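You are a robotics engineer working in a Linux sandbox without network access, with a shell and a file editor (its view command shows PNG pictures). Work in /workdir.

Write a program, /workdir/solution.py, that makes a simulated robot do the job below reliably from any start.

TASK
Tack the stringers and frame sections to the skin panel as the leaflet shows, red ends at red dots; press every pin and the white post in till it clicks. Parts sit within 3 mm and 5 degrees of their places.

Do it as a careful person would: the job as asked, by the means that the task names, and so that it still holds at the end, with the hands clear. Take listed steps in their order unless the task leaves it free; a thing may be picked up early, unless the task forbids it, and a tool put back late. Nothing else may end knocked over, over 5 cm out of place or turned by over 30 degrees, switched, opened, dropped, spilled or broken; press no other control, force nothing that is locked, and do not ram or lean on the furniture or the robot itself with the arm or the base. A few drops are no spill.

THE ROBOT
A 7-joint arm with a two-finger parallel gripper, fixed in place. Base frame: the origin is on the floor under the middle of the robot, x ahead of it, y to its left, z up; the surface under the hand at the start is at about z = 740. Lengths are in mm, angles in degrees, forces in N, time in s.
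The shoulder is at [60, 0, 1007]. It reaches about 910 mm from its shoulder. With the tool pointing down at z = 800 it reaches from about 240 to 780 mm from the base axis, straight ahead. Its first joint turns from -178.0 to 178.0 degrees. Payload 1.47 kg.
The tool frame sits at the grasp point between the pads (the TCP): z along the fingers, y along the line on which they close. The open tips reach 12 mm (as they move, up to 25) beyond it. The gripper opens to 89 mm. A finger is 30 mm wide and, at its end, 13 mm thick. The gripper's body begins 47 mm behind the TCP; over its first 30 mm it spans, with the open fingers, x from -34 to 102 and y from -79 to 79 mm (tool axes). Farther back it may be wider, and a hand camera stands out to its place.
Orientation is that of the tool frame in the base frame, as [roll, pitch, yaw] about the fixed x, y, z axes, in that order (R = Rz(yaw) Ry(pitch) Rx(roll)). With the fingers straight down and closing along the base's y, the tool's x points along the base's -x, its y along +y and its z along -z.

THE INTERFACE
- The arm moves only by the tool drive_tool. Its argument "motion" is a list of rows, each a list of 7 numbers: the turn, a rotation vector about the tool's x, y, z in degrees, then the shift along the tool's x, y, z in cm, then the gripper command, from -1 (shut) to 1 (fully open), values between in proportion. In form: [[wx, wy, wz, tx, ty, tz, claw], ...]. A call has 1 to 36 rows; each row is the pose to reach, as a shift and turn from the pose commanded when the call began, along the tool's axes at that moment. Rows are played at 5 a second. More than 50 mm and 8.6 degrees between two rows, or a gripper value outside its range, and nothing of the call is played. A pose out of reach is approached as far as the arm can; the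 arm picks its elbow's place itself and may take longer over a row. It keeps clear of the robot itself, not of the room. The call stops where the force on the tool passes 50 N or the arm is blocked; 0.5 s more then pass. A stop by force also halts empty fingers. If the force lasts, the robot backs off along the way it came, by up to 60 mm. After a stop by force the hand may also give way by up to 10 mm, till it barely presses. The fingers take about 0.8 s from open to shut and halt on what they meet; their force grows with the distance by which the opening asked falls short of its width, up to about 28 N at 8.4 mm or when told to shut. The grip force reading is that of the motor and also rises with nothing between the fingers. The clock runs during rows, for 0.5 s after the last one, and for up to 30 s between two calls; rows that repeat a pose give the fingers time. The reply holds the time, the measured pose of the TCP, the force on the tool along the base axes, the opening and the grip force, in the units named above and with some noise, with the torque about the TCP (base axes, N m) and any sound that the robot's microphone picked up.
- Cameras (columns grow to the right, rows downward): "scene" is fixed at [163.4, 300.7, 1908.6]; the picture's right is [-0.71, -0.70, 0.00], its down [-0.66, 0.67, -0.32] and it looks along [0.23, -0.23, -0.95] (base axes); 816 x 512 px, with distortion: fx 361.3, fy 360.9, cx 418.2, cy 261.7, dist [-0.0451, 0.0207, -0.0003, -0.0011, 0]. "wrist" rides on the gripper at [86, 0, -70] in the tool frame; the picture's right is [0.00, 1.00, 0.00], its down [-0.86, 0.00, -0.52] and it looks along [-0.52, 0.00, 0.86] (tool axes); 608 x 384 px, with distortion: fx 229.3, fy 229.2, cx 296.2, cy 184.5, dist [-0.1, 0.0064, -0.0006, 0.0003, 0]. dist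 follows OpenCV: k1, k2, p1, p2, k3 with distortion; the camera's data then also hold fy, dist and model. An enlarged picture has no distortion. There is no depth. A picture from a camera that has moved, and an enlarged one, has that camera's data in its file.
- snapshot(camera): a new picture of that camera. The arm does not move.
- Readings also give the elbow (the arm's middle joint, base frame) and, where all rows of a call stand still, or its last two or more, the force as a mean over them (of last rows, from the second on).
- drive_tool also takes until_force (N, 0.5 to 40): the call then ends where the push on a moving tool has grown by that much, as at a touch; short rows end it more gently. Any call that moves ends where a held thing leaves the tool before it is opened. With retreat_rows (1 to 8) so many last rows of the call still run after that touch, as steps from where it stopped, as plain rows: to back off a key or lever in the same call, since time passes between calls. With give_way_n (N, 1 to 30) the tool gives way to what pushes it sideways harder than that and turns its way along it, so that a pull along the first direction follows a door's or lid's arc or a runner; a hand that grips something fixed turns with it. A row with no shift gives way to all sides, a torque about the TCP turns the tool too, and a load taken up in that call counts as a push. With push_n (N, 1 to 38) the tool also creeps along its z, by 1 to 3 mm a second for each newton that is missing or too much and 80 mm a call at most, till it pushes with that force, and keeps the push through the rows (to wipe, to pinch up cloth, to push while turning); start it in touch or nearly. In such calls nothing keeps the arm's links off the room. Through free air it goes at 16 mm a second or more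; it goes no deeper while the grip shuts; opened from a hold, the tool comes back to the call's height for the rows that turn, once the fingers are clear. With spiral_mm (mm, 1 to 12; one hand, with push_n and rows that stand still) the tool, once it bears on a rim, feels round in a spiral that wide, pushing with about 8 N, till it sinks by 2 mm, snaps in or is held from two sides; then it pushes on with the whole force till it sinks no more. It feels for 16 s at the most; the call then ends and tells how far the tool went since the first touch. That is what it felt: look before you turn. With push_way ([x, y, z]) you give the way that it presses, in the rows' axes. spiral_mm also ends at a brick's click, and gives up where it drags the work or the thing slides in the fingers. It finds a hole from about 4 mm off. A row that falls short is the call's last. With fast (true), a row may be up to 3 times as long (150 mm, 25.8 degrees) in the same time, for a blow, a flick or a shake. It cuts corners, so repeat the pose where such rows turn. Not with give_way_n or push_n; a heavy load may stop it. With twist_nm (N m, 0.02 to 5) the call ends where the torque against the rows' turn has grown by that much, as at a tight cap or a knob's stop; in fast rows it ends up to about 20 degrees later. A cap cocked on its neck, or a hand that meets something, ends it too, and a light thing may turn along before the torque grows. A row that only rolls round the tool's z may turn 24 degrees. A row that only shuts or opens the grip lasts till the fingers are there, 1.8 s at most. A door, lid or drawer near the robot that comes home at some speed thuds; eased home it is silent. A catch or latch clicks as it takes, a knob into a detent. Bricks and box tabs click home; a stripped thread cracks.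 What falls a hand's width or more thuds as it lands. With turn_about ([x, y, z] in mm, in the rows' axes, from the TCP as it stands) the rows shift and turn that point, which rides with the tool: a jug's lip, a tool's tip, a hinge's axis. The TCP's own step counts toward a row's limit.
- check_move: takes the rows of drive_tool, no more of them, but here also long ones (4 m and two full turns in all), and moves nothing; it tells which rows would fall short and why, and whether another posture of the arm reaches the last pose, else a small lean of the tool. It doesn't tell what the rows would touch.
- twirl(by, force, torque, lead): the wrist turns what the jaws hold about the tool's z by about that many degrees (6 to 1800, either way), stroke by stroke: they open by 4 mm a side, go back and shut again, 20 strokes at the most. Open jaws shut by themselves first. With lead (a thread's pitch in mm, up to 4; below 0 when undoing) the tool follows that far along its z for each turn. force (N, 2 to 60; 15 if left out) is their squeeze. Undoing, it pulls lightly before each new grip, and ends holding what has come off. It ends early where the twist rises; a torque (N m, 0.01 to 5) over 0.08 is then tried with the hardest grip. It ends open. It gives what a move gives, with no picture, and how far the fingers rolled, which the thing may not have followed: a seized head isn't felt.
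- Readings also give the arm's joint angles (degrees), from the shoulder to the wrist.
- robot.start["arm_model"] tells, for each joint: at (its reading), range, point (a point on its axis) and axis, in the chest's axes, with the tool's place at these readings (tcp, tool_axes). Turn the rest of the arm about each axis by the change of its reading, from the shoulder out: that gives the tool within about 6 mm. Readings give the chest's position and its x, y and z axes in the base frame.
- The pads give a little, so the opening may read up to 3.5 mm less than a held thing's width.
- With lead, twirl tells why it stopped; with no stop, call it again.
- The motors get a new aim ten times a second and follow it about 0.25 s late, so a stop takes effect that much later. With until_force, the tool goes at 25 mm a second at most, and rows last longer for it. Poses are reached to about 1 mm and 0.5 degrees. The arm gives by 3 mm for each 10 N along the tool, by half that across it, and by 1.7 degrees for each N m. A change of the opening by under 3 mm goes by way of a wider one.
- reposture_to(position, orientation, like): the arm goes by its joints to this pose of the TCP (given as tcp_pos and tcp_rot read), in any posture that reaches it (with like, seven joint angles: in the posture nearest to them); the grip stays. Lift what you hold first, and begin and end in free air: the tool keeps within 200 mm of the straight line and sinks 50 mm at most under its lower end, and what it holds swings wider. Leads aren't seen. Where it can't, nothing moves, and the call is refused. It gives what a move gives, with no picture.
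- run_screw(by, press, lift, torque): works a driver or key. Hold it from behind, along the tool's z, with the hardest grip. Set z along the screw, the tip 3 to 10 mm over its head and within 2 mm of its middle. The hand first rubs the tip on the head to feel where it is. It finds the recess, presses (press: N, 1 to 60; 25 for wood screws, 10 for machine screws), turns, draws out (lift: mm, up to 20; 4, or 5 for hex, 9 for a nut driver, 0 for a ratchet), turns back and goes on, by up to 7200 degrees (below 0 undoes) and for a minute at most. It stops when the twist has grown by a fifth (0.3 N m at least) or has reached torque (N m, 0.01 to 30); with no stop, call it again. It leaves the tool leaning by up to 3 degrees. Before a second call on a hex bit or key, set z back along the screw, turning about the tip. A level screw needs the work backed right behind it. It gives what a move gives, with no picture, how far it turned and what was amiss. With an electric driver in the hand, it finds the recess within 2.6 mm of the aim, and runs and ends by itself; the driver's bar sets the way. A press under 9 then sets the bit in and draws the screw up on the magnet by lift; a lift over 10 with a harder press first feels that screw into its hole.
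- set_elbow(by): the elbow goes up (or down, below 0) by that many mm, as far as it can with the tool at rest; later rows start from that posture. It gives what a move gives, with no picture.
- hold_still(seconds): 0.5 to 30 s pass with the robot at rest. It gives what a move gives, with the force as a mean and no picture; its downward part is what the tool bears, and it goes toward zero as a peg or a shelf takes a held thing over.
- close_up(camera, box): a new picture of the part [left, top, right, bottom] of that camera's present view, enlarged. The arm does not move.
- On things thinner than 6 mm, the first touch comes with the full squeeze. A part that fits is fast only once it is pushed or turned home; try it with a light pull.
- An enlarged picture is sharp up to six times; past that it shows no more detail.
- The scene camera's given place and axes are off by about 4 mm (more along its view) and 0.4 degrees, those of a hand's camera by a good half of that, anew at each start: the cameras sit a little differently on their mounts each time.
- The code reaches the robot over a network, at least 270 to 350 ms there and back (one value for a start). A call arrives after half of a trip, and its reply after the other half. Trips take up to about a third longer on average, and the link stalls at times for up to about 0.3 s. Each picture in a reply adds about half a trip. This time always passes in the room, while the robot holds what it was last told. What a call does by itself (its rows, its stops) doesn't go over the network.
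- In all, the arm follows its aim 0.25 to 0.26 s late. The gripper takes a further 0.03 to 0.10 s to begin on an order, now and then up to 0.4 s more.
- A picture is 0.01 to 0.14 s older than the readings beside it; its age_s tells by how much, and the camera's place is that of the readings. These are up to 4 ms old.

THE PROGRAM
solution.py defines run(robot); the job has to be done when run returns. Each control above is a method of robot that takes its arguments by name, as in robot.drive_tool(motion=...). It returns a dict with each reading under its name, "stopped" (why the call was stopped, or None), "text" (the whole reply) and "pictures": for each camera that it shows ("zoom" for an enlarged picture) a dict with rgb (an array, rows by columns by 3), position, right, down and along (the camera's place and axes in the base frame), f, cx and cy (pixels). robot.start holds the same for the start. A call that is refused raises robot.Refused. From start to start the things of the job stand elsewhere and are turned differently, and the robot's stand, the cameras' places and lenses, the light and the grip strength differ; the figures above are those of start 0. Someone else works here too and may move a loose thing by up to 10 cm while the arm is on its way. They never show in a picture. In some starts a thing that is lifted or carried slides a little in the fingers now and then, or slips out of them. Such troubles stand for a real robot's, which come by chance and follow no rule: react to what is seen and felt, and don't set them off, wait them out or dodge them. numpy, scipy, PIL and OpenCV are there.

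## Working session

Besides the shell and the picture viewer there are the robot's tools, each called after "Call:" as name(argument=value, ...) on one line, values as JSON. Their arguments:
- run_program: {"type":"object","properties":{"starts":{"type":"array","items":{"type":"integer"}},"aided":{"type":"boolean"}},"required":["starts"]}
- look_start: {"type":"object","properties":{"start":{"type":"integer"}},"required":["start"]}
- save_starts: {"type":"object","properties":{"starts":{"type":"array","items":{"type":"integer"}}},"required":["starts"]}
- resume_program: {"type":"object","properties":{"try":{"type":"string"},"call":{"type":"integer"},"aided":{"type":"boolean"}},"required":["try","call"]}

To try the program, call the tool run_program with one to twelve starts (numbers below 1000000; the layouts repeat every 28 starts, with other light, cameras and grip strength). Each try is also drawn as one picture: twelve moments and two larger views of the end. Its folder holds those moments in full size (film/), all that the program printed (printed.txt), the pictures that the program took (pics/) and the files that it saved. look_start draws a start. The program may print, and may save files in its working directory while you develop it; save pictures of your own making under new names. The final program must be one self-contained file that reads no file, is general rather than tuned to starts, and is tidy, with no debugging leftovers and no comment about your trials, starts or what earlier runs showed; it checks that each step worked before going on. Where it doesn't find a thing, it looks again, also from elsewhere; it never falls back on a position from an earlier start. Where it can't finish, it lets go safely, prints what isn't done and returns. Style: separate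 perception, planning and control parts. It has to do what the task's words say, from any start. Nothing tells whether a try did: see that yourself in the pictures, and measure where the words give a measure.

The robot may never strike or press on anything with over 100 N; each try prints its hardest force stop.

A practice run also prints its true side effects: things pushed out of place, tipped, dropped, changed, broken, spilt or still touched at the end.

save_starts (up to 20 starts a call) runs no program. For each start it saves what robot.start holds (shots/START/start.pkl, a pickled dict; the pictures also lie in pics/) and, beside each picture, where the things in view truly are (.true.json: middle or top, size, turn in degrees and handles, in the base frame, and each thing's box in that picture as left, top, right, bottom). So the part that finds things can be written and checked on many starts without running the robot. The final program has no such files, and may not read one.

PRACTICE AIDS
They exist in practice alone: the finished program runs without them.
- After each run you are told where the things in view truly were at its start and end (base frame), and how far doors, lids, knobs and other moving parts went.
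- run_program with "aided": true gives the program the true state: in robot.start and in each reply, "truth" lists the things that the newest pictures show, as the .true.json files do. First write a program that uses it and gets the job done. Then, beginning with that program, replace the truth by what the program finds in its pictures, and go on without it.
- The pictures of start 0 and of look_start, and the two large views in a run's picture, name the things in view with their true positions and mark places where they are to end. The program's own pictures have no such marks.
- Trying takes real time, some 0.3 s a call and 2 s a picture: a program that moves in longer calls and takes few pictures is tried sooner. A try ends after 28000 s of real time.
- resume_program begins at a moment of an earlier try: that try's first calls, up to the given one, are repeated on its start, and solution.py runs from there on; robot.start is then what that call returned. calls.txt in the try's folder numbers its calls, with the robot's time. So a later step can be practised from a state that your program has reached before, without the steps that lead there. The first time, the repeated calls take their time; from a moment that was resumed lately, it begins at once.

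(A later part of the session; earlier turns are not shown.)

```bash
cd /workdir; cat src/25_panel.py src/30_study.py src/32_bars.py src/34_pins.py
```

```text
# ======================================================================================
# Perception: the panel, and the hand camera's true mounting
# ======================================================================================

def green_patch(views, z):
    """Points of the largest green area that the views show on a level, within reach."""
    grid = level_grid(Pose(), (-500, 1000), (-900, 900), 3, z)
    green = np.zeros(grid.shape[:2], bool)
    for view in views:
        green |= is_green(view.sample(view.rgb, grid, 0.0))
    green &= np.linalg.norm(grid[..., :2], axis=-1) < 950
    parts = blobs(cv2.morphologyEx(green.astype(np.uint8), cv2.MORPH_OPEN, disc(5)))
    return grid[parts[0]] if parts and len(parts[0][0]) > 600 else None


def find_panel(view, z):
    """The panel's pose from a view of all of it: its green oblong, turned by the red dots."""
    patch = green_patch([view], z)
    if patch is None:
        return None
    middle, size, angle = cv2.minAreaRect(patch[:, :2].astype(np.float32))
    if abs(np.sort(size) - 2 * np.array(SKIN_HALF)).max() > 25:
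        return None
    across = angle * DEG + (0 if size[0] < size[1] else np.pi / 2)
    red = (view.rgb[..., 0] + 10) / (view.rgb[..., 1] + 10)

    def dots_seen(pose):
        return sum(view.sample(red, level_grid(pose @ Pose(dot), (-7, 7), (-7, 7), 1), 0.0)
                   .max() > 1.25 for dot in RED_DOTS)
    pose = max((Pose([*middle, z], rot_z(across + half)) for half in (0, np.pi)), key=dots_seen)
    return pose if dots_seen(pose) >= 2 else None


def calibrate(views, panel, search):
    """Fit the panel's pose and the camera's mounting error to the skin's holes in all views.

    Returns the pose, the correction and the typical residual in mm.
    """
    sightings = []
    for view in views:
        found = [(hole, find_hole(view, panel @ Pose(hole), 2.6, search)) for hole in SKIN_HOLES]
        found = [(hole, view.project(seen)) for hole, seen in found if seen is not None]
        if len(found) >= 3:
            sightings.append((view, *map(np.array, zip(*found))))
    if not sightings:
        raise Trouble("the skin's holes are not seen")

    def unpack(x):
        return panel.nudged(np.r_[x[:3], 0, 0, x[3] / 200]), Pose(x[4:7], turn(x[7:] / 200))

    def errors(x):
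        pose, correction = unpack(x)
        return np.concatenate([
            (view.project(pose(holes), view.given @ correction) - pixels).ravel()
            / view.scale(pose.p) for view, holes, pixels in sightings])

    def with_prior(x):
        return np.r_[errors(x), x[4:7] * 0.04, x[7:] * 0.1]
    x = least_squares(with_prior, np.zeros(10)).x
    x = least_squares(with_prior, x, loss="cauchy", f_scale=0.25).x
    return (*unpack(x), float(np.median(abs(errors(x)))))


# ======================================================================================
# Perception: what each pixel is likely to show
# ======================================================================================

STEEL = "steel"


def ramp(value, low, high):
    return np.clip((value - low) / (high - low), 0, 1).astype(np.float32)


def tones(rgb):
    """Lightness, redness and yellowness on a log scale."""
    r, g, b = np.moveaxis(np.log(rgb + 6), -1, 0)
    return np.stack([(r + g + b) / 3, r - g, g - b], -1)


def first_hits(view, solids, floor):
    """For each pixel, the nearest point of the solids or the floor, and that solid's index."""
    rows, columns = view.rgb.shape[:2]
    rays = view.rays(np.mgrid[0.5:columns:2, 0.5:rows:2].T).astype(np.float32)
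    reach = (floor - view.camera.p[2]) / np.minimum(rays[..., 2], -1e-3)
    which = np.full(reach.shape, -1.0, np.float32)
    for index, solid in enumerate(solids):
        near, far = 0.0, reach
        for axis, start, half in zip(solid.pose.R.T, solid.pose.local(view.camera.p), solid.half):
            rate = rays @ axis.astype(np.float32) + 1e-9
            a, b = float(-half - start) / rate, float(half - start) / rate
            near, far = np.maximum(near, np.minimum(a, b)), np.minimum(far, np.maximum(a, b))
        hit = (near > 0) & (near < far)
        reach[hit], which[hit] = near[hit], index
    points = (view.camera.p + rays * reach[..., None]).astype(np.float32)
    return tuple(cv2.resize(image, (columns, rows), interpolation=cv2.INTER_NEAREST)
                 for image in (points, which))


class Study:
    """A view read against what is known of the bench.

    `likeness` holds, for each material, a picture from 0 (not it) to 1 (it), with NaN
    where the hand or a known thing of that colour is in the way. `relief` is the height
    of the known surface in each pixel.
    """

    def __init__(self, view, bench, ignore=()):
        self.view = view
        standing = [t for t in bench.things
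                    if t not in ignore and (t.placed or isinstance(t.kind, BarKind))]
        fixed = [s.at(bench.panel) for s in RACKS + [PANEL_BASE, bench.leaflet]
                 + SURROUNDINGS[:2]]
        bars = [s for t in standing if isinstance(t.kind, BarKind) for s in t.solids]
        points, which = first_hits(view, fixed + bars, bench.top)
        x, y, z = np.moveaxis(bench.panel.local(points), -1, 0)
        self.scale = view.scale(points)
        pixel = disc(min(2.0 * np.median(self.scale), 12))

        def grown(mask):
            return cv2.dilate(mask.astype(np.uint8), pixel) > 0
        hand = view.hand_mask()
        on_bench = ((BENCH_X[0] < x) & (x < BENCH_X[1]) & (BENCH_Y[0] < y) & (y < BENCH_Y[1]))
        wood = (which < 0) & on_bench
        skin = (which == len(RACKS)) & (abs(x) < SKIN_HALF[0]) & (abs(y) < SKIN_HALF[1])
        rack_top = (which >= 0) & (which < len(RACKS)) & (z > BENCH_Z + 17)
        bar = which >= len(fixed)
        self.foreign = hand | grown(~on_bench | ((which > len(RACKS)) & ~bar))
        self.relief = cv2.dilate(np.where(bar | (which <= len(RACKS)), points[..., 2], -1e3)
                                 .astype(np.float32), pixel)
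        self.relief[hand] = 1e4

        tone = tones(cv2.GaussianBlur(view.rgb, (0, 0), 0.7))
        bare = wood & ~hand
        unclipped = bare & (view.rgb[..., 0] < 243)
        if unclipped.mean() > 0.08:
            bench.wood[1:] = np.median(tone[unclipped][::7, 1:], 0)
        if bare.mean() > 0.15:
            bench.wood[0] = np.median(tone[bare][::7, 0])
        light, red, yellow = np.moveaxis(tone - bench.wood, -1, 0)
        grey = ramp(-yellow, 0.05, 0.17) * ramp(-abs(red + 0.06), -0.16, -0.1)
        neutral = ramp(-light, 0.55, 1.05) * ramp(-yellow, -0.03, 0.1)
        plain = ~grown(~wood & ~skin)
        self.likeness = {
            GOLD: ramp(yellow, 0.12, 0.42) * ramp(red, -0.04, 0.03),
            BLACK: ramp(-light, 0.35, 0.8) * cv2.dilate(neutral, pixel),
            POST: grey * ramp(light + 0.45 * plain, -0.25, -0.05),
            STEEL: grey * ramp(light, -0.8, -0.5),
            STRINGER: ramp(yellow, 0.03, 0.11) * ramp(-red, 0.02, 0.07),
            FRAME: grey * ramp(light, -0.35, -0.15)}
        look_alike = {GOLD: self.foreign, BLACK: grown(~(wood | skin | rack_top)),
                      POST: self.foreign | grown(bar), STEEL: ~plain}
        for material, mask in look_alike.items():
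            set_pins = view.cover([s.corners() for t in standing for s in t.solids
                                   if isinstance(t.kind, PinKind) and material in (t.kind, STEEL)],
                                  len(pixel) // 2)
            image = self.likeness[material]
            image[hand | ((mask | set_pins) & (image > 0.15))] = np.nan

    def shows(self, points):
        """Whether each point is in the picture and not hidden by anything known."""
        return self.view.sample(self.relief, points, 1e4) < points[..., 2] + 3

    def shows_well(self, thing):
        """Whether all of a thing is within the picture and most of it is not hidden."""
        corners = thing.corners
        framed = not np.isnan(self.view.sample(self.relief, corners)).any()
        return framed and self.shows(corners + 2 * UP).mean() > 0.65


def average_likeness(studies, material, points, least):
    """Mean likeness over the last axis of some points, counting those that can be seen."""
    total, count = 0.0, 0
    for study in studies:
        pixels = study.view.project(points)
        values = study.view.read(study.likeness[material], pixels)
        seen = (study.view.read(study.relief, pixels, 1e4) < points[..., 2] + 3) & ~np.isnan(values)
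        total, count = total + np.where(seen, values, 0).sum(-1), count + seen.sum(-1)
    return total / np.maximum(count, least)


def find_leaflet(studies, panel):
    """The leaflet's solid in the panel frame, from where its white lower margin is."""
    half = LEAFLET_HALF_WIDTH
    edge = np.linspace(-half + 4, half - 4, 12)
    on = LEAFLET_SLOPE([(0, y, 4) for y in edge] + [(0, s * (half - 4), z) for s in (1, -1)
                                                    for z in (6, 12, 18)])
    off = np.array([(-5, y, 0) for y in edge] + [(x, s * (half + 6), 0) for s in (1, -1)
                                                 for x in (0, 3, 6)])
    x, y, angle = (a.ravel() for a in np.meshgrid(
        np.arange(222, 280, 4), np.arange(-110, 111, 4), np.arange(-4.5, 4.6, 1.5) * DEG))
    middles = np.c_[x, y, np.full(len(x), BENCH_Z)][:, None]
    white = [average_likeness(studies, FRAME, panel(middles + points @ rot_z(-angle)), 12)
             for points in (on, off)]
    fit = white[0] - white[1]
    if fit.max() < 0.5:
        return LEAFLET_ZONE
    best = fit > fit.max() - 0.02
    return LEAFLET.at(Pose(middles[best, 0].mean(0), rot_z(angle[best].mean())))
# ======================================================================================
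# Perception: stringers and frame sections
# ======================================================================================

def bar_holes(studies, kind, pose, search):
    """(nominal, seen) pairs, in the bar's own frame, of its holes that the studies show."""
    pairs = []
    for study, (x, radius) in itertools.product(studies, kind.holes):
        hole = pose @ Pose([x, 0, kind.flange])
        if study.shows(hole.p[None])[0]:
            seen = find_hole(study.view, hole, radius, search, 0.4 * study.likeness[kind])
            if seen is not None:
                pairs.append(([x, 0], pose.local(seen)[:2]))
    return np.array(pairs).reshape(-1, 2, 2)


def fit_bar(studies, kind, pose):
    """Refine a bar's pose on its holes. Returns it and the number of holes that agree."""
    agreeing = 0
    for search in (7, 3):
        nominal, seen = bar_holes(studies, kind, pose, search).transpose(1, 0, 2)
        if len(nominal) < 2 or np.ptp(nominal[:, 0]) < 80:
            return pose, 0

        def errors(x):
            return (nominal + x[:2] + nominal[:, ::-1] * x[2] / 100 - seen).ravel()
        x = least_squares(errors, np.zeros(3), loss="soft_l1", f_scale=0.3).x
        pose = pose.nudged([x[0], x[1], 0, 0, 0, x[2] / 100])
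        agreeing = len(set(nominal[abs(errors(x)).reshape(-1, 2).max(1) < 1.2, 0]))
    return pose, agreeing


def bar_from_cap(studies, kind, cap):
    """The pose in which a bar runs from its red cap, and how much of its top is seen there."""
    angles, aside = (a.ravel() for a in np.meshgrid(np.arange(0, 360, 0.5) * DEG, [-3, 0, 3]))
    along = np.linspace(20, 2 * kind.half_length - 12, 30)
    lines = ((cap + aside[:, None] * heading(angles + np.pi / 2))[:, None]
             + along[:, None] * heading(angles)[:, None])
    support = average_likeness(studies, kind, lines, 12)
    top = angles[support.argmax()]
    best = (support > support.max() - 0.05) & (abs(wrap(angles - top)) < 12 * DEG)
    rough = top + wrap(angles[best] - top).mean()
    return Pose(cap - rot_z(rough) @ kind.cap, rot_z(rough)), support.max()


def red_caps(study, height):
    """Middle pixels of the red patches that are about as large as a bar's red end."""
    view = study.view
    for rows, columns in blobs(is_red(view.rgb) & ~study.foreign):
        middle = np.array([columns.mean(), rows.mean()])
        if 60 < len(rows) / view.scale(view.on_level(middle, height)) ** 2 < 700:
            yield middle


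def find_bars(studies, bench):
    """The bars that lie upright with their red ends in view, as Things."""
    found = []
    for study in studies:
        for middle in red_caps(study, bench.top + 30):
            options = []
            for kind, level in itertools.product((STRINGER, FRAME), (bench.top, bench.panel.p[2])):
                cap = study.view.on_level(middle, level + kind.height - 2) + 2 * UP
                if any(np.linalg.norm(t.pose(t.kind.cap) - cap) < 20 for t in found):
                    options = []
                    break
                pose, support = bar_from_cap(studies, kind, cap)
                if support < 0.6 or bench.level_under(pose.p) != level:
                    continue
                for swing in (0, 2, -2):
                    swung = Pose(cap) @ Pose(R=rot_z(swing * DEG)) @ Pose(-cap) @ pose
                    fitted, holes = fit_bar(studies, kind, swung)
                    options.append((holes, Thing(kind, fitted)))
                    if holes >= 4:
                        break
            holes, thing = max(options, key=lambda option: option[0], default=(0, None))
            if holes >= 3:
                found.append(thing)
    return found


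def note_bars(studies, bench):
    """Add the bars that the studies show to the bench, or update those that it knows."""
    for bar in find_bars(studies, bench):
        same = [old for old in bench.of(bar.kind) if np.linalg.norm(old.pose.p - bar.pose.p) < 25]
        if same:
            same[0].pose = same[0].pose if same[0].placed else bar.pose
        else:
            bench.things.append(bar)


# ======================================================================================
# Perception: pins and the post
# ======================================================================================

def pin_rim(kind):
    """Points round a pin's silhouette, one to a row.

    Columns: station along the pin, offset across it, bulge of the end face, the outward
    normal (along, across), the room inside, whether it is steel there, and a weight.
    """
    stations, radii = np.array(kind.outline, float).T
    rows = []
    for side in (1, -1):
        for s in np.r_[kind.head + 1.5, np.linspace(kind.head + 7, kind.shoulder - 1.5, 8)]:
            rows.append((s, side * np.interp(s, stations, radii), 0, 0, side, 5, 0, 1))
        for s in np.linspace(kind.shoulder + 3, kind.point - 4.5, 3):
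            r = np.interp(s, stations, radii)
            rows.append((s, side * r, 0, 0, side, r, kind is not POST, 1))
        for end, s, r in ((-1, kind.head, kind.radius - 0.3),
                          (1, kind.shoulder, np.interp(kind.shoulder - 0.01, stations, radii))):
            for angle in np.radians((25, 45, 62) if end < 0 or kind is POST else (0, 45)):
                rows.append((s, side * r * np.sin(angle), end * r * np.cos(angle),
                             end * 0.95, side * 0.3 * np.sin(angle), 3, 0, 1.2))
    rows.append((kind.point - 0.7, 0, 0, 1, 0, 5, kind is not POST, 1))
    return np.array(rows, float)


PIN_RIMS = {kind: pin_rim(kind) for kind in PIN_KINDS}


def pin_scores(studies, kind, middles, axes, band):
    """For each pose, the contrast across its silhouette: about 1 where a pin truly is."""
    s, across, bulge, out_along, out_across, room, steel, weight = PIN_RIMS[kind].T
    total, count = 0.0, 0.0
    for study in studies:
        sight = unit(middles - study.view.camera.p)
        sideways = unit(np.cross(axes, sight))
        lengthwise = np.cross(sight, sideways)
        radial = np.cross(sideways, axes)
        radial *= np.sign((radial * lengthwise).sum(1, keepdims=True))
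        rim = middles[:, None] + np.c_[s, across, bulge] @ np.stack([axes, sideways, radial], 1)
        out = np.c_[out_along, out_across] @ np.stack([lengthwise, sideways], 1)
        wide = max(band, 2.4 / study.view.scale(middles[0]))
        both = np.stack([rim - out * np.minimum(wide, room)[:, None], rim + out * wide])
        pixels = study.view.project(both)
        values = np.where(steel > 0, study.view.read(study.likeness[STEEL], pixels),
                          study.view.read(study.likeness[kind], pixels))
        values[study.view.read(study.relief, pixels, 1e4) > both[..., 2] + 5] = np.nan
        known = ~np.isnan(values)
        inside, outside = np.nan_to_num(values)
        total = total + (np.where(known[1], inside - outside, 0.5 * inside) * known[0]) @ weight
        count = count + known[0] @ weight
    return total / np.maximum(count, 0.6 * weight.sum() * len(studies))


def climb(studies, kind, middles, axes, constrain, stages, rng, tries=70):
    """Improve several poses at once by ever smaller random steps. Returns them and scores."""
    for size, band in stages:
        shifts, swings = rng.normal(size=(2, len(middles), tries, 3)) * size
        shifts[:, 0] = swings[:, 0] = 0
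        m, a = constrain((middles[:, None] + shifts).reshape(-1, 3),
                         unit(axes[:, None] + swings / 16).reshape(-1, 3))
        scores = pin_scores(studies, kind, m, a, band).reshape(len(middles), tries)
        elite = np.argsort(-scores, 1)[:, :max(3, tries // 20), None]
        middles, axes = (np.take_along_axis(x.reshape(-1, tries, 3), elite, 1).mean(1)
                         for x in (m, a))
        middles, axes = constrain(middles, unit(axes))
    return middles, axes, pin_scores(studies, kind, middles, axes, stages[-1][1])


ROUGH_STAGES = [(3, 3), (2, 2.5), (1.3, 2), (0.8, 1.5)]
FINE_STAGES = [(1, 1.5), (0.7, 1.2), (0.5, 1), (0.3, 0.8), (0.2, 0.8), (0.1, 0.8)]


def fit_pin(studies, kind, middles, axes, constrain):
    """The best (pose, score) that can be reached from some guesses, either way round."""
    rng = np.random.default_rng(0)
    middles, axes = constrain(middles, axes)
    best = np.argsort(-pin_scores(studies, kind, middles, axes, 3.0))[:5]
    middles, axes, scores = climb(studies, kind, middles[best], axes[best], constrain,
                                  ROUGH_STAGES, rng)
    middle, axis = middles[scores.argmax()], axes[scores.argmax()]
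    middles = np.array([middle, middle + axis * (kind.head + kind.shoulder)])
    middles, axes, scores = climb(studies, kind, middles, np.array([axis, -axis]), constrain,
                                  FINE_STAGES, rng, 160)
    return pose_along(middles[scores.argmax()], axes[scores.argmax()]), scores.max()


def lying_on(bench, kind):
    """Constraint for a pin that lies flat."""
    def constrain(middles, axes):
        return kind.lying(np.c_[middles[:, :2], bench.level_under(middles)], axes)
    return constrain


def anywhere_on(bench, kind):
    """Constraint for a pin that may lean or stand: low, but not inside the bench top."""
    def constrain(middles, axes):
        level = np.hypot(axes[:, 0], axes[:, 1])
        lowest = np.max([r * level - s * axes[:, 2] for s, r in kind.outline], 0)
        return np.c_[middles[:, :2], np.clip(middles[:, 2], bench.top + lowest - 0.5,
                                             bench.top + 70)], axes
    return constrain


def pin_at(studies, bench, kind, pixels):
    """The best (pose, score) of a pin that covers some of these pixels of the last study."""
    rng, view = np.random.default_rng(1), studies[-1].view
    body = (kind.head + kind.shoulder) / 2

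    def guesses(count, heights, steepness):
        seen = pixels[rng.integers(len(pixels), size=count)]
        axes = unit(heading(rng.uniform(0, 2 * np.pi, count)) + steepness[:, None] * UP)
        return view.on_level(seen, heights[:, None]) - body * axes, axes
    level = bench.level_under(view.on_level(pixels.mean(0), bench.panel.p[2] + 6))
    flat = fit_pin(studies, kind, *guesses(900, np.full(900, level + 6), np.zeros(900)),
                   lying_on(bench, kind))
    if flat[1] > (0.72 if len(studies) == 1 else 0.85):
        return flat
    middles, axes = guesses(4000, level + rng.uniform(5, 45, 4000),
                            np.tan(rng.uniform(-1.57, 1.0, 4000)))
    free = fit_pin(studies, kind, np.vstack([middles, flat[0].p]), np.vstack([axes, flat[0].axis]),
                   anywhere_on(bench, kind))
    return free if free[1] > flat[1] + (0.15 if len(studies) == 1 else 0.06) else flat


def find_pins(studies, bench, kind):
    """The loose pins of a kind in the last study, fitted to all studies, as Things."""
    study, found = studies[-1], []
    view = study.view
    scale = float(np.median(study.scale))
    left = ((np.nan_to_num(study.likeness[kind]) > 0.5) & ~study.foreign).astype(np.uint8)
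    left = cv2.morphologyEx(left, cv2.MORPH_CLOSE, disc(min(1.5 * scale, 6)))
    for _ in range(14):
        cores = blobs(cv2.distanceTransform(left, cv2.DIST_L2, 3) > 4.2 * study.scale)
        if not cores:
            break
        pixels = np.stack(cores[0][::-1], 1)
        pose, score = pin_at(studies, bench, kind, pixels)
        thing = Thing(kind, pose, score)
        covered = view.cover([s.corners() for s in thing.solids], 1.5 * scale)
        if score > 0.4 and covered[cores[0]].any():
            left[covered] = 0
            if all(np.linalg.norm(other.pose.p - pose.p) > 9 for other in found):
                found.append(thing)
        else:
            core = np.zeros_like(left)
            core[cores[0]] = 1
            left[cv2.dilate(core, disc(min(4 * scale, 18))) > 0] = 0
    return found


def note_pins(study, bench):
    """Bring the bench's loose pins up to date with what a study shows."""
    for kind in PIN_KINDS:
        known = bench.of(kind, placed=False)
        gone = {thing for thing in known if study.shows_well(thing)}
        for thing in filter(study.shows_well, find_pins([study], bench, kind)):
            gone |= {old for old in known if np.linalg.norm(old.pose.p - thing.pose.p) < 12}
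            bench.things.append(thing)
        bench.things = [thing for thing in bench.things if thing not in gone]


def pin_from_two_sides(studies, bench, thing):
    """(pose, score) of a pin that is about where it is thought to be, from several studies."""
    kind = thing.kind
    body = thing.pose([(s, 0, 0) for s in np.linspace(kind.head + 5, kind.shoulder - 5, 9)])
    return pin_at(studies, bench, kind, studies[-1].view.project(body))


def pin_nearby(study, bench, thing):
    """(pose, score) of a pin in one study, if it is within a few mm of its known pose."""
    kind, pose = thing.kind, thing.pose
    if not bench.lies_flat(thing):
        return pose, pin_scores([study], kind, pose.p[None], pose.axis[None], 1.5)[0]
    middles, axes, scores = climb([study], kind, pose.p[None], pose.axis[None],
                                  lying_on(bench, kind), ROUGH_STAGES[2:] + FINE_STAGES,
                                  np.random.default_rng(0), 160)
    return pose.aligned(pose_along(middles[0], axes[0])), scores[0]


def edge_field(view, kind, part, step):
    """Direction and strength of the edges about a held pin, whatever their colours.

    Rows run along the pin from 12 mm behind its head; `part` is its pose in the tool frame.
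    Also returns how far each point lies inside the pin's outline.
    """
    along, across = np.meshgrid(np.arange(kind.head - 12, kind.point + 10, step),
                                np.arange(-9.5, 9.51, step), indexing="ij")
    points = part.p + along[..., None] * part.axis + across[..., None] * [0, 1, 0]
    patch = tones(view.sample(view.rgb, view.tool(points), 0.0)) * [1, 2, 2]
    lengthwise, sideways = np.gradient(cv2.GaussianBlur(patch, (0, 0), 0.2 / step), step, axis=(0, 1))
    field = ((lengthwise + 1j * sideways) ** 2).sum(-1)
    field /= abs(field) + 0.06
    depth = np.min([np.interp(along + shift, *np.array(kind.outline).T, 0, 0)
                    for shift in (-4, 0, 4)], 0) - abs(across)
    return np.dstack([field.real, field.imag]).astype(np.float32), depth


def movement_in_hand(before, after, kind, part):
    """How a held pin has moved between two views.

    Returns its slide, its swing about its ring, and how well its head and its point match.
    """
    step, along, aside, shifts, matches = 0.1, 50, 20, [], []
    (old, depth), (new, _) = (edge_field(view, kind, part, step) for view in (before, after))
    old[(depth > 1.2) | (depth < -6)] = 0
    for low, high, margin in ((kind.head - 5, kind.head + 4, 45),
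                              (kind.shoulder - 4, kind.point + 3, 21)):
        first, last = (round((s - kind.head + 12) / step) for s in (low, high))
        pattern = old[first:last, margin:-margin]
        area = new[first - along:last + along, margin - aside:aside - margin]
        fit = cv2.matchTemplate(area, pattern, cv2.TM_CCORR).max(1) / (pattern ** 2).sum()
        shifts.append((fit.argmax() - along) * step)
        matches.append(fit.max())
    sight = unit(part([kind.shoulder, 0, 0]) - before.tool.local(before.camera.p))
    lever = (kind.shoulder - kind.head + 4) / np.tan(angle_between(sight, part.axis))
    return shifts[0], (shifts[1] - shifts[0]) / lever, *matches
```

```bash
cd /workdir; cat src/40_kinematics.py src/45_paths.py src/50_grasps.py
```

```text
# ======================================================================================
# Planning: the arm and its hand
# ======================================================================================

FINGER_HALF_WIDTH = 15.0
WIDEST_GAP = 88.0


def finger_reach(gap):
    """How far the fingertips stand beyond the TCP; they move on an arc."""
    return 25.2 - 55 + np.sqrt(55 ** 2 - (gap / 2 - 9.5) ** 2)


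@functools.lru_cache(maxsize=64)
def finger_points(gap):
    """Points on both fingers in the tool frame."""
    wide, face, tip = (-FINGER_HALF_WIDTH, FINGER_HALF_WIDTH), gap / 2, finger_reach(gap)
    one = np.vstack([shell(wide, (face, face + 13), (tip - 18, tip), 3.4),
                     shell(wide, (face, face + 14), (tip - 42, tip - 23), 7),
                     shell((-14, 14), (face, face + 32), (tip - 72, tip - 50), 12)])
    return np.vstack([one, one * [1, -1, 1]])


HAND_POINTS = np.vstack([
    shell((-28, 30), (-53, 53), (-160, -48), 18),
    shell((-7, 7), (-88, 88), (-97, -50), 16),
    shell((-58, -32), (-20, 20), (-124, -86), 13),
    Pose([94, 0, -85], rot_y(-31 * DEG))(shell((-13, 13), (-14, 14), (-13, 13), 9)),
    np.linspace([38, 0, -128], [82, 0, -98], 5)])


class Kinematics:
    """The arm as a z-y-z-y-z-y-z chain, with its link offsets taken from the robot's model."""

    def __init__(self, start):
        model = start["arm_model"]
        chest = Pose(start["chest position"], np.array(start["chest axes"]).T)
        self.low, self.high = np.radians(model["range"]).T
        upright, joints = Pose(), []
        for point, axis, angle in zip(model["point"], model["axis"], np.radians(model["at"])):
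            joints.append(upright(point))
            undo = turn(-angle * unit(axis))
            upright = upright @ Pose(point - undo @ point, undo)
        tool = upright @ Pose(model["tcp"], np.array(model["tool_axes"]).T)
        in_plane = np.array([1.0, 0.0, 1.0])
        self.shoulder = chest(joints[0])
        self.upper = (joints[3] - joints[0]) * in_plane
        self.fore = (joints[5] - joints[3]) * in_plane
        self.hand = (tool.p - joints[5]) * in_plane
        self.mount = tool.R.round()

    def links(self, q):
        """Elbow, wrist, wrist axis, TCP and tool axes for an array of postures."""
        upper = rot_z(q[:, 0]) @ rot_y(q[:, 1]) @ rot_z(q[:, 2])
        fore = upper @ rot_y(q[:, 3])
        hand = fore @ rot_z(q[:, 4]) @ rot_y(q[:, 5])
        elbow = self.shoulder + upper @ self.upper
        wrist = elbow + fore @ self.fore
        tool = hand @ rot_z(q[:, 6]) @ self.mount
        return elbow, wrist, hand[:, :, 1], wrist + hand @ self.hand, tool

    def tool(self, q):
        *_, p, R = self.links(q[None])
        return Pose(p[0], R[0])

    def postures(self, pose):
        """Joint angles that reach a pose: a closed-form solution for each last-joint angle."""
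        q7 = np.arange(-171, 172, 1.5) * DEG
        hand = pose.R @ self.mount.T @ rot_z(-q7)
        span = pose.p - hand @ self.hand - self.shoulder
        a, b = np.linalg.norm(self.upper), np.linalg.norm(self.fore)
        bend = ((span ** 2).sum(1) - a * a - b * b) / (2 * a * b)
        q7, hand, span, bend = (x[abs(bend) < 1] for x in (q7, hand, span, bend))
        q4 = np.arctan2(*self.upper[::2]) - np.arctan2(*self.fore[::2]) + np.arccos(bend)
        folded = self.upper + rot_y(q4) @ self.fore
        splay = q4 - np.arctan2(folded[:, 0], folded[:, 2])
        line = unit(span)
        side = np.cross(line, hand[:, :, 1])
        swivel = (-np.cos(splay) * (line * hand[:, :, 1]).sum(1)
                  / (np.sin(splay) * np.linalg.norm(side, axis=1) + 1e-12))
        q7, hand, q4, splay, line, side, swivel = (
            x[abs(swivel) <= 1] for x in (q7, hand, q4, splay, line, unit(side), swivel))
        found = []
        for sign in (1, -1):
            hinge = (swivel[:, None] * side
                     + sign * np.sqrt(1 - swivel ** 2)[:, None] * np.cross(line, side))
            along = np.cos(splay)[:, None] * line + np.sin(splay)[:, None] * np.cross(hinge, line)
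            fore = np.stack([np.cross(hinge, along), hinge, along], -1)
            upper, wrist = fore @ rot_y(-q4), fore.transpose(0, 2, 1) @ hand
            q1 = np.arctan2(upper[:, 1, 2], upper[:, 0, 2])
            q2 = np.arccos(np.clip(upper[:, 2, 2], -1, 1))
            q3 = np.arctan2(upper[:, 2, 1], -upper[:, 2, 0])
            q5 = np.arctan2(-wrist[:, 0, 1], wrist[:, 1, 1])
            q6 = np.arctan2(-wrist[:, 2, 0], wrist[:, 2, 2])
            found += [np.c_[q1, q2, q3, q4, q5, q6, q7],
                      np.c_[wrap(q1 + np.pi), -q2, wrap(q3 + np.pi), q4, q5, q6, q7]]
        q = np.vstack(found)
        return q[((q > self.low + 4 * DEG) & (q < self.high - 4 * DEG)).all(1)]

    def strain(self, q):
        """How awkward each posture is: elbow swung out, joints near their ends, arm taut."""
        def over(value, limit):
            return np.maximum(0, value - limit * DEG)
        size = abs(q)
        return (0.5 * size[:, 2] + 2 * over(size[:, 2], 50) + 0.15 * size[:, 4]
                + 1.5 * over(size[:, 4], 110) + 4 * over(size[:, 6], 150)
                + 2 * over(size[:, 0], 100) + 2 * over(-q[:, 1], 25) + 2 * over(q[:, 1], 90)
                + 2.5 * over(-q[:, 3], -50) + 4 * over(q[:, 3], 155)
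                + 1.5 * over(-q[:, 5], -20) + 3 * over(q[:, 5], 125))

    def spheres(self, q):
        """Middles (postures x spheres x 3) and radii of spheres that cover the links."""
        elbow, wrist, axis, tcp, R = self.links(q)
        middles = ([(self.shoulder + elbow) / 2]
                   + [elbow + (wrist - elbow) * t for t in (0, 0.25, 0.5, 0.75)]
                   + [wrist + axis * s for s in (-45, 45)]
                   + [tcp - R[:, :, 2] * s for s in (250, 215, 180)])
        return np.stack(middles, 1), np.array([75, 75, 75, 75, 75, 56, 56, 50, 48, 48.0])

    def folded_on_itself(self, q):
        """Whether the hand or wrist comes near the arm's own column, upper arm or forearm."""
        elbow, wrist, _, tcp, R = self.links(q)
        marks = np.array([(0, 0, 10), (0, 45, -70), (0, -45, -70), (75, 0, -90), (0, 0, -160)])
        hand = tcp[:, None] + marks @ R.transpose(0, 2, 1)
        foot = np.broadcast_to(self.shoulder - 270 * UP, elbow.shape)
        top = np.broadcast_to(self.shoulder, elbow.shape)
        near = np.zeros(len(q), bool)
        for a, b, room in ((foot, top, 125), (top, elbow, 125),
                           (elbow, elbow + 0.8 * (wrist - elbow), 105)):
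            line, offset = (b - a)[:, None], hand - a[:, None]
            t = np.clip((offset * line).sum(2) / (line * line).sum(2), 0, 1)
            near |= np.linalg.norm(offset - t[..., None] * line, axis=2).min(1) < room
        return near | (q[:, 3] > 168 * DEG)


class Obstacles:
    """A set of solids above the bench top, for distance queries."""

    def __init__(self, solids, floor):
        self.floor = floor
        self.middle = np.array([s.pose.p for s in solids])
        self.axes = np.array([s.pose.R for s in solids])
        self.half = np.array([s.half for s in solids])
        self.round = np.array([s.round for s in solids])

    def _distances(self, points, which):
        d = abs((points[None] - self.middle[which, None]) @ self.axes[which])
        rods = self.round[which]
        d[rods, :, 1] = np.hypot(d[rods, :, 1], d[rods, :, 2])
        d[rods, :, 2] = -1e3
        d -= self.half[which, None]
        return np.linalg.norm(np.maximum(d, 0), axis=2) + np.minimum(d.max(2), 0)

    def distance(self, points, beyond=30.0, floor=True):
        """Distance of each point from the nearest solid, capped at `beyond`."""
        flat = points.reshape(-1, 3)
        middle = (flat.min(0) + flat.max(0)) / 2
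        size = np.linalg.norm(flat - middle, axis=1).max()
        every = np.arange(len(self.half))
        near = every[self._distances(middle[None], every)[:, 0] < size + beyond]
        d = np.minimum(flat[:, 2] - self.floor if floor else np.full(len(flat), beyond), beyond)
        if len(near):
            d = np.minimum(d, self._distances(flat, near).min(0))
        return d.reshape(points.shape[:-1])


# ======================================================================================
# Planning: postures, paths and viewpoints
# ======================================================================================

JOINT_EFFORT = np.array([1.0, 1.0, 0.7, 0.7, 0.6, 0.6, 0.45])


class Bench:
    """What is known of the bench: the panel's pose and every part on it."""

    def __init__(self, panel=None):
        self.panel = panel
        self.leaflet = LEAFLET_ZONE
        self.wood = np.array([5.15, 0.09, 0.32])
        self.things = []
        self.misses = []
        self.failed_grips = []

    @property
    def top(self):
        return self.panel.p[2] + BENCH_Z if self.panel else NOMINAL_BENCH_HEIGHT

    def of(self, kind, placed=None):
        return [t for t in self.things if t.kind is kind and placed in (None, t.placed)]

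    def loose(self):
        return [thing for thing in self.things if not thing.placed]

    def forget(self, thing):
        self.things = [other for other in self.things if other is not thing]

    def misses_at(self, thing):
        """How often a step has failed at the spot where a thing lies."""
        return sum(np.linalg.norm((thing.pose.p - p)[:2]) < 15 for p in self.misses)

    def level_under(self, points):
        """Height of the skin or the bench top, whichever is under each point."""
        on_skin = (abs(self.panel.local(points)[..., :2]) < PANEL_BASE.half[:2]).all(-1)
        return np.where(on_skin, self.panel.p[2], self.top)

    def lies_flat(self, pin):
        p = pin.pose.p
        middle, axis = pin.kind.lying(np.r_[p[:2], self.level_under(p)], pin.pose.axis)
        return np.linalg.norm(middle - p) < 0.3 and np.linalg.norm(axis - pin.pose.axis) < 0.01

    def nearest(self, kind, point, within):
        """The loose thing of a kind that is nearest to a point, or None."""
        def distance(thing):
            return np.linalg.norm(thing.pose.p - point)
        thing = min(self.of(kind, placed=False), key=distance, default=None)
        return thing if thing and distance(thing) < within else None

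    def fixtures(self):
        dowels = [box((x - 3, x + 3), (y - 3, y + 3), (0, 11)) for x, y, _ in DOWELS]
        solids = [PANEL_BASE, self.leaflet] + RACKS + SURROUNDINGS + dowels
        return [solid.at(self.panel) for solid in solids]

    def obstacles(self, without=()):
        if self.panel is None:
            unknown = box((-2000, 2000), (-2000, 2000), (0, self.top + 100))
            return Obstacles([unknown], -np.inf)
        loose = [s for thing in self.things if thing not in without for s in thing.solids]
        return Obstacles(self.fixtures() + loose, self.top)


class Planner:
    """Finds postures and joint paths that keep the arm clear of given obstacles."""

    def __init__(self, kinematics, obstacles, load=None):
        self.kin = kinematics
        self.obstacles = obstacles
        coarse = shell((-15, 15), (-58, 58), (-45, 25), 15)
        self.outline = np.vstack([HAND_POINTS, coarse] + ([] if load is None else [load]))

    def arm_clear(self, q):
        middles, radii = self.kin.spheres(q)
        room = (self.obstacles.distance(middles, beyond=100) - radii).min(1)
        return (room > 8) & ~self.kin.folded_on_itself(q)

    def hand_room(self, pose):
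        return self.obstacles.distance(pose(self.outline)).min()

    def posture(self, pose, near=None, then=(), pull=0.35):
        """The best (posture, cost) at a pose from which straight moves reach `then`."""
        q = self.kin.postures(pose)
        if not len(q):
            return None, np.inf
        cost = self.kin.strain(q)
        if near is not None:
            cost = cost + pull * np.linalg.norm((q - near) * JOINT_EFFORT, axis=1)
        best = np.argsort(cost)[::2][:40]
        q, cost = q[best], cost[best]
        cost[~self.arm_clear(q)] = np.inf
        last = q
        for later in then:
            options = self.kin.postures(later)
            if not len(options) or cost.min() == np.inf:
                return None, np.inf
            change = abs(last[:, None] - options[None]).max(2)
            last = options[(change + 0.1 * self.kin.strain(options)).argmin(1)]
            cost = cost + 0.5 * self.kin.strain(last)
            cost[(change.min(1) > 32 * DEG) | ~self.arm_clear(last)] = np.inf
        return (q[cost.argmin()], cost.min()) if cost.min() < np.inf else (None, np.inf)

    def hop_clear(self, a, b):
        """Whether a straight move of the joints is clear and keeps near the tool's line."""
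        steps = int(abs((b - a) * JOINT_EFFORT).max() / (4 * DEG)) + 3
        t = np.linspace(0, 1, steps)[:, None]
        q = a + (b - a) * t
        *_, p, R = self.kin.links(q)
        if (np.linalg.norm(p - p[0] - (p[-1] - p[0]) * t, axis=1).max() > 130
                or p[:, 2].min() < min(p[0, 2], p[-1, 2]) - 30
                or p[:, 2].max() > max(p[0, 2], p[-1, 2]) + 60
                or not self.arm_clear(q[1:-1]).all()):
            return False
        room = [self.hand_room(Pose(*place)) for place in zip(p, R)]
        return min(room[1:-1]) >= min(14, room[0] - 1, room[-1] - 1)

    def path(self, a, b, depth=3):
        """Postures that lead from a to b, or None."""
        if self.hop_clear(a, b):
            return [b]
        if depth == 0:
            return None
        middle = (a + b) / 2
        start, end, halfway = self.kin.tool(a), self.kin.tool(b), self.kin.tool(middle)
        on_line = (start.p + end.p) / 2
        upright = turn_between(halfway.R[:, 2], -UP) @ halfway.R
        attempts = 0
        for lift, R, blend in itertools.product((0, 45, 100, 180), (halfway.R, upright), (0, 1)):
            place = on_line + blend * (halfway.p - on_line) * [1, 1, 0] + lift * UP
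            if self.hand_room(Pose(place, R)) < 25:
                continue
            via, _ = self.posture(Pose(place, R), middle, pull=3)
            if via is None or abs(via - middle).max() > 60 * DEG:
                continue
            first = self.path(a, via, depth - 1)
            second = first and self.path(via, b, depth - 1)
            if second:
                return first + second
            attempts += 1
            if attempts > depth:
                break
        return None

    def viewpoints(self, mount, target, distance, near, toward=UP, facings=None, slack=35 * DEG):
        """(pose, posture) pairs, best first, that see a target from about a given direction.

        The target appears somewhat above the picture's middle, clear of the fingers.
        """
        inward = unit((self.kin.shoulder - target) * [1, 1, 0])
        sight = mount.R @ unit([0, -0.3, 1])
        level = np.arctan2(-sight[0], sight[2])
        found = []
        for give in np.arange(0, slack + 0.01, 12 * DEG):
            back = unit(toward + inward * np.tan(give))
            for facing in np.arange(12) * 30 * DEG if facings is None else facings:
                R = turn_between(UP, back) @ attitude(facing, level)
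                pose = Pose(target + back * distance - R @ mount.p, R)
                q, cost = self.posture(pose, near)
                if q is not None and self.hand_room(pose) > 16:
                    found.append((cost + 2.5 * give, pose, q))
            if len(found) >= 3 and min(f[0] for f in found) < 2.5 * give + 1.2:
                break
        return [f[1:] for f in sorted(found, key=lambda f: f[0])]


# ======================================================================================
# Planning: how to take hold of a part and where to bring the hand with it
# ======================================================================================

HOVER = 55.0
FLOOR_ROOM = 0.6
LEAST_ROOM = 1.2
RELEASE_PLAY = 7.0


@dataclass(eq=False)
class Hold:
    """A way to hold a part: its pose in the tool frame and its width between the pads."""
    part: Pose
    width: float
    cost: float = 0.0

    def tool(self, pose):
        """Where the tool is when the part has this pose."""
        return pose @ self.part.inverse()


@dataclass
class Visit:
    """A pose that the tool goes straight down to, and the posture at the hover above it."""
    pose: Pose
    posture: np.ndarray
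    opening: float
    cost: float
    shortfall: float = 0.0


def hold_by_corner(R, corner, width, cost):
    """The hold with tool axes R and the fingers' lowest corner at a point, in part axes."""
    side = -np.sign(R[2, 0]) if abs(R[2, 0]) > 1e-6 else 0.0
    lowest = R @ [side * FINGER_HALF_WIDTH, 0, finger_reach(width)]
    return Hold(Pose(corner - lowest, R).inverse(), width, cost)


def corner_depth(kind, station):
    """How far under a lying pin's axis a finger's corner can go."""
    middle, axis = kind.lying(np.zeros(3), np.array([1.0, 0.0, 0.0]))
    return (middle + station * axis)[2] - FLOOR_ROOM - 0.1


def setting_holds(kind):
    """Holds from behind, with the head's ring well within the pads and the point ahead."""
    holds = []
    for slant, station, cost in ((58, 10, 0.0), (62, 11, 0.2), (53, 8.5, 0.3)):
        station += kind.head
        holds.append(hold_by_corner(attitude(0, slant * DEG),
                                    [station, 0, -corner_depth(kind, station)],
                                    2 * kind.radius, cost))
    return holds


def carrying_holds(kind):
    """Holds that serve to lay a pin down elsewhere: from the side, or by its two ends."""
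    holds = []
    middle = (kind.head + kind.shoulder) / 2
    for facing, tilt, shift in itertools.product((0, np.pi), (0, 20, 40, 58, -20),
                                                 (0, 7, -7, 13, -13, 19, -19)):
        if tilt == 0 or abs(shift) < 15:
            corner = [middle + shift, 0, -corner_depth(kind, middle + shift + 15 * (tilt == 0))]
            holds.append(hold_by_corner(attitude(facing, tilt * DEG), corner, 2 * kind.radius,
                                        abs(tilt) / 100 + abs(shift) / 20))
    for facing, (tilt, shift) in itertools.product(
            (np.pi / 2, -np.pi / 2), ((0, 0), (0, 7), (0, -7), (0, 11), (0, -11), (20, -3),
                                      (-20, 3), (35, -1), (50, 0), (60, 1))):
        corner = shift * heading(np.float64(facing)) - UP * corner_depth(kind, 0)
        level = hold_by_corner(attitude(facing, tilt * DEG), corner, kind.point - kind.head, 0)
        holds.append(Hold(level.part @ Pose(R=rot_y(kind.droop)), level.width,
                          1.5 + abs(tilt) / 100 + abs(shift) / 20))
    return holds


def bar_holds(kind):
    """Holds from above, across the web and the lip."""
    holds = []
    for facing, along, above in itertools.product((0, np.pi), (0, 18, -18, 36, -36), (3, 6, 14)):
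        tips = kind.flange + above + 4 * (kind is FRAME)
        holds.append(hold_by_corner(attitude(facing), [along, kind.spine, tips],
                                    kind.lip - kind.web[0], abs(along) / 25 + above / 4))
    return holds


def rolled(hold, angle):
    """The same hold on a pin, from farther round its axis."""
    return Hold(hold.part @ Pose(R=turn([angle, 0, 0])), hold.width, hold.cost)


class GraspPlanner(Planner):
    """Plans the visits that take a thing up and put it in its place."""

    def __init__(self, kinematics, bench, thing):
        super().__init__(kinematics, bench.obstacles(without=[thing]))
        self.bench, self.thing = bench, thing

    def room(self, pose, gaps, hover=HOVER):
        """Clearance of the hand on its way down to a pose, with the fingers at these gaps."""
        fingers = pose(np.vstack([finger_points(gap) for gap in gaps]))
        if fingers[:, 2].min() < self.obstacles.floor + FLOOR_ROOM / 2:
            return -1.0
        hand, room = pose(HAND_POINTS), np.inf
        for height in (0, 8, 18, 32, hover):
            room = min(room, self.obstacles.distance(fingers + height * UP, 8, floor=False).min(),
                       self.obstacles.distance(hand + height * UP, 12).min() - 4)
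            if room < LEAST_ROOM:
                break
        return room

    def visit(self, pose, width, openings, near=None):
        """The visit to a pose with the first opening that leaves the most room, or None."""
        room, opening = -np.inf, None
        for option in openings:
            found = self.room(pose, (width, option))
            if found > room + 0.5:
                room, opening = found, option
            if room > 3.5 or found < -6:
                break
        if room < LEAST_ROOM:
            return None
        q, cost = self.posture(pose.raised(HOVER), near, [pose.raised(HOVER / 2), pose], 0.1)
        if q is None:
            return None
        return Visit(pose, q, opening, cost + 0.25 * max(0.0, 5 - room)
                     + 0.05 * (openings[0] - opening))

    def taking(self, hold, near=None):
        """The visit that takes the thing up in this hold, or None."""
        play = (20, 14, 9) if isinstance(self.thing.kind, BarKind) else (12, 8, 5)
        pose = hold.tool(self.thing.pose)
        visit = self.visit(pose, hold.width, [hold.width + more for more in play], near)
        if visit is not None:
            for shift, twist in map(pose.offset, self.bench.failed_grips):
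                visit.cost += 4 * (np.linalg.norm(shift) < 8 and np.linalg.norm(twist) < 15 * DEG)
        return visit

    def ways_round(self, hold):
        """The hold from each side of the pin's axis that could be free, upright ones first."""
        if isinstance(self.thing.kind, BarKind) or self.bench.lies_flat(self.thing):
            return [hold]
        angles = sorted(np.arange(-180, 180, 15), key=abs)
        return [rolled(hold, angle * DEG) for angle in angles]

    def best_taking(self, holds, near=None, extra=lambda hold: 0.0):
        """The best (hold, visit); `extra` gives the cost of what is to follow in a hold."""
        best, least = (None, None), np.inf
        for hold in sorted(holds, key=lambda hold: hold.cost):
            if hold.cost + 0.8 > least:
                break
            for way in self.ways_round(hold):
                visit = self.taking(way, near)
                if visit is not None and hold.cost + visit.cost < least:
                    cost = hold.cost + visit.cost + extra(hold)
                    if cost < least:
                        best, least = (way, visit), cost
        return best

    def placing(self, hold, pose, near=None):
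        """The visit that sets the held thing down in a pose, or None."""
        return self.visit(hold.tool(pose), hold.width,
                          [hold.width + RELEASE_PLAY + more for more in (4, 0)], near)

    def setting(self, hold, place, near=None):
        """The best visit that puts the held pin into a hole, most of the way."""
        visits = []
        for angle in np.arange(0, 360, 10) * DEG:
            for shortfall in (3.5, 6.0):
                pose = rolled(hold, angle).tool(place.raised(shortfall))
                visit = self.visit(pose, hold.width, [hold.width + RELEASE_PLAY], near)
                if visit is not None:
                    visit.shortfall, visit.cost = shortfall, visit.cost + 0.15 * shortfall
                    visits.append(visit)
                    break
        return min(visits, key=lambda visit: visit.cost, default=None)

    def pressing(self, place, near=None):
        """The visit that brings the shut fingertips down on the head of a pin that is home."""
        head = place([self.thing.kind.head, 0, 0]) + finger_reach(0) * UP
        ahead = bearing(self.bench.panel.axis)
        visits = [self.visit(Pose(head, attitude(ahead + quarter * np.pi / 2)), 0, [0], near)
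                  for quarter in range(4)]
        return min(filter(None, visits), key=lambda visit: visit.cost, default=None)

    def free_spots(self, near):
        """Places on the bench top with room all round, the handiest first."""
        panel = self.bench.panel
        spots = level_grid(panel, (-120, 200), (-600, 600), 20, BENCH_Z).reshape(-1, 3)
        room = self.obstacles.distance(spots + 6 * UP, 75, floor=False)
        cost = (np.linalg.norm(spots - near, axis=1) / 400 - room / 25
                + abs(np.linalg.norm(spots[:, :2], axis=1) - 540) / 100)
        order = np.argsort(cost)
        return spots[order[room[order] > 38]]

    def laying(self, hold, near):
        """(pin pose, visit) that lays the held pin down where it can be taken to be set."""
        kind = self.thing.kind
        usual = setting_holds(kind)[0]
        for spot in self.free_spots(self.kin.tool(near).p)[:60:3]:
            for swing in np.radians((0, 30, -30, 60, -60, 90, -90)):
                pose = pose_along(*kind.lying(spot, heading(bearing(spot) + swing)))
                later = self.visit(usual.tool(pose), usual.width, [usual.width + 20])
                if later is None or later.cost > 2.5:
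                    continue
                for drop, angle in itertools.product((0.3, 2, 5), (0, 15, -15, 30, -30)):
                    visit = self.placing(rolled(self.levelled(hold), angle * DEG),
                                         pose.raised(drop), near)
                    if visit is not None:
                        return pose, visit
        return None, None

    @staticmethod
    def levelled(hold):
        """The same hold, rolled about the pin's axis till the hand is above the pin."""
        hand = hold.part.local([15, 0, -100])
        return rolled(hold, np.arctan2(-hand[1], hand[2]))
```

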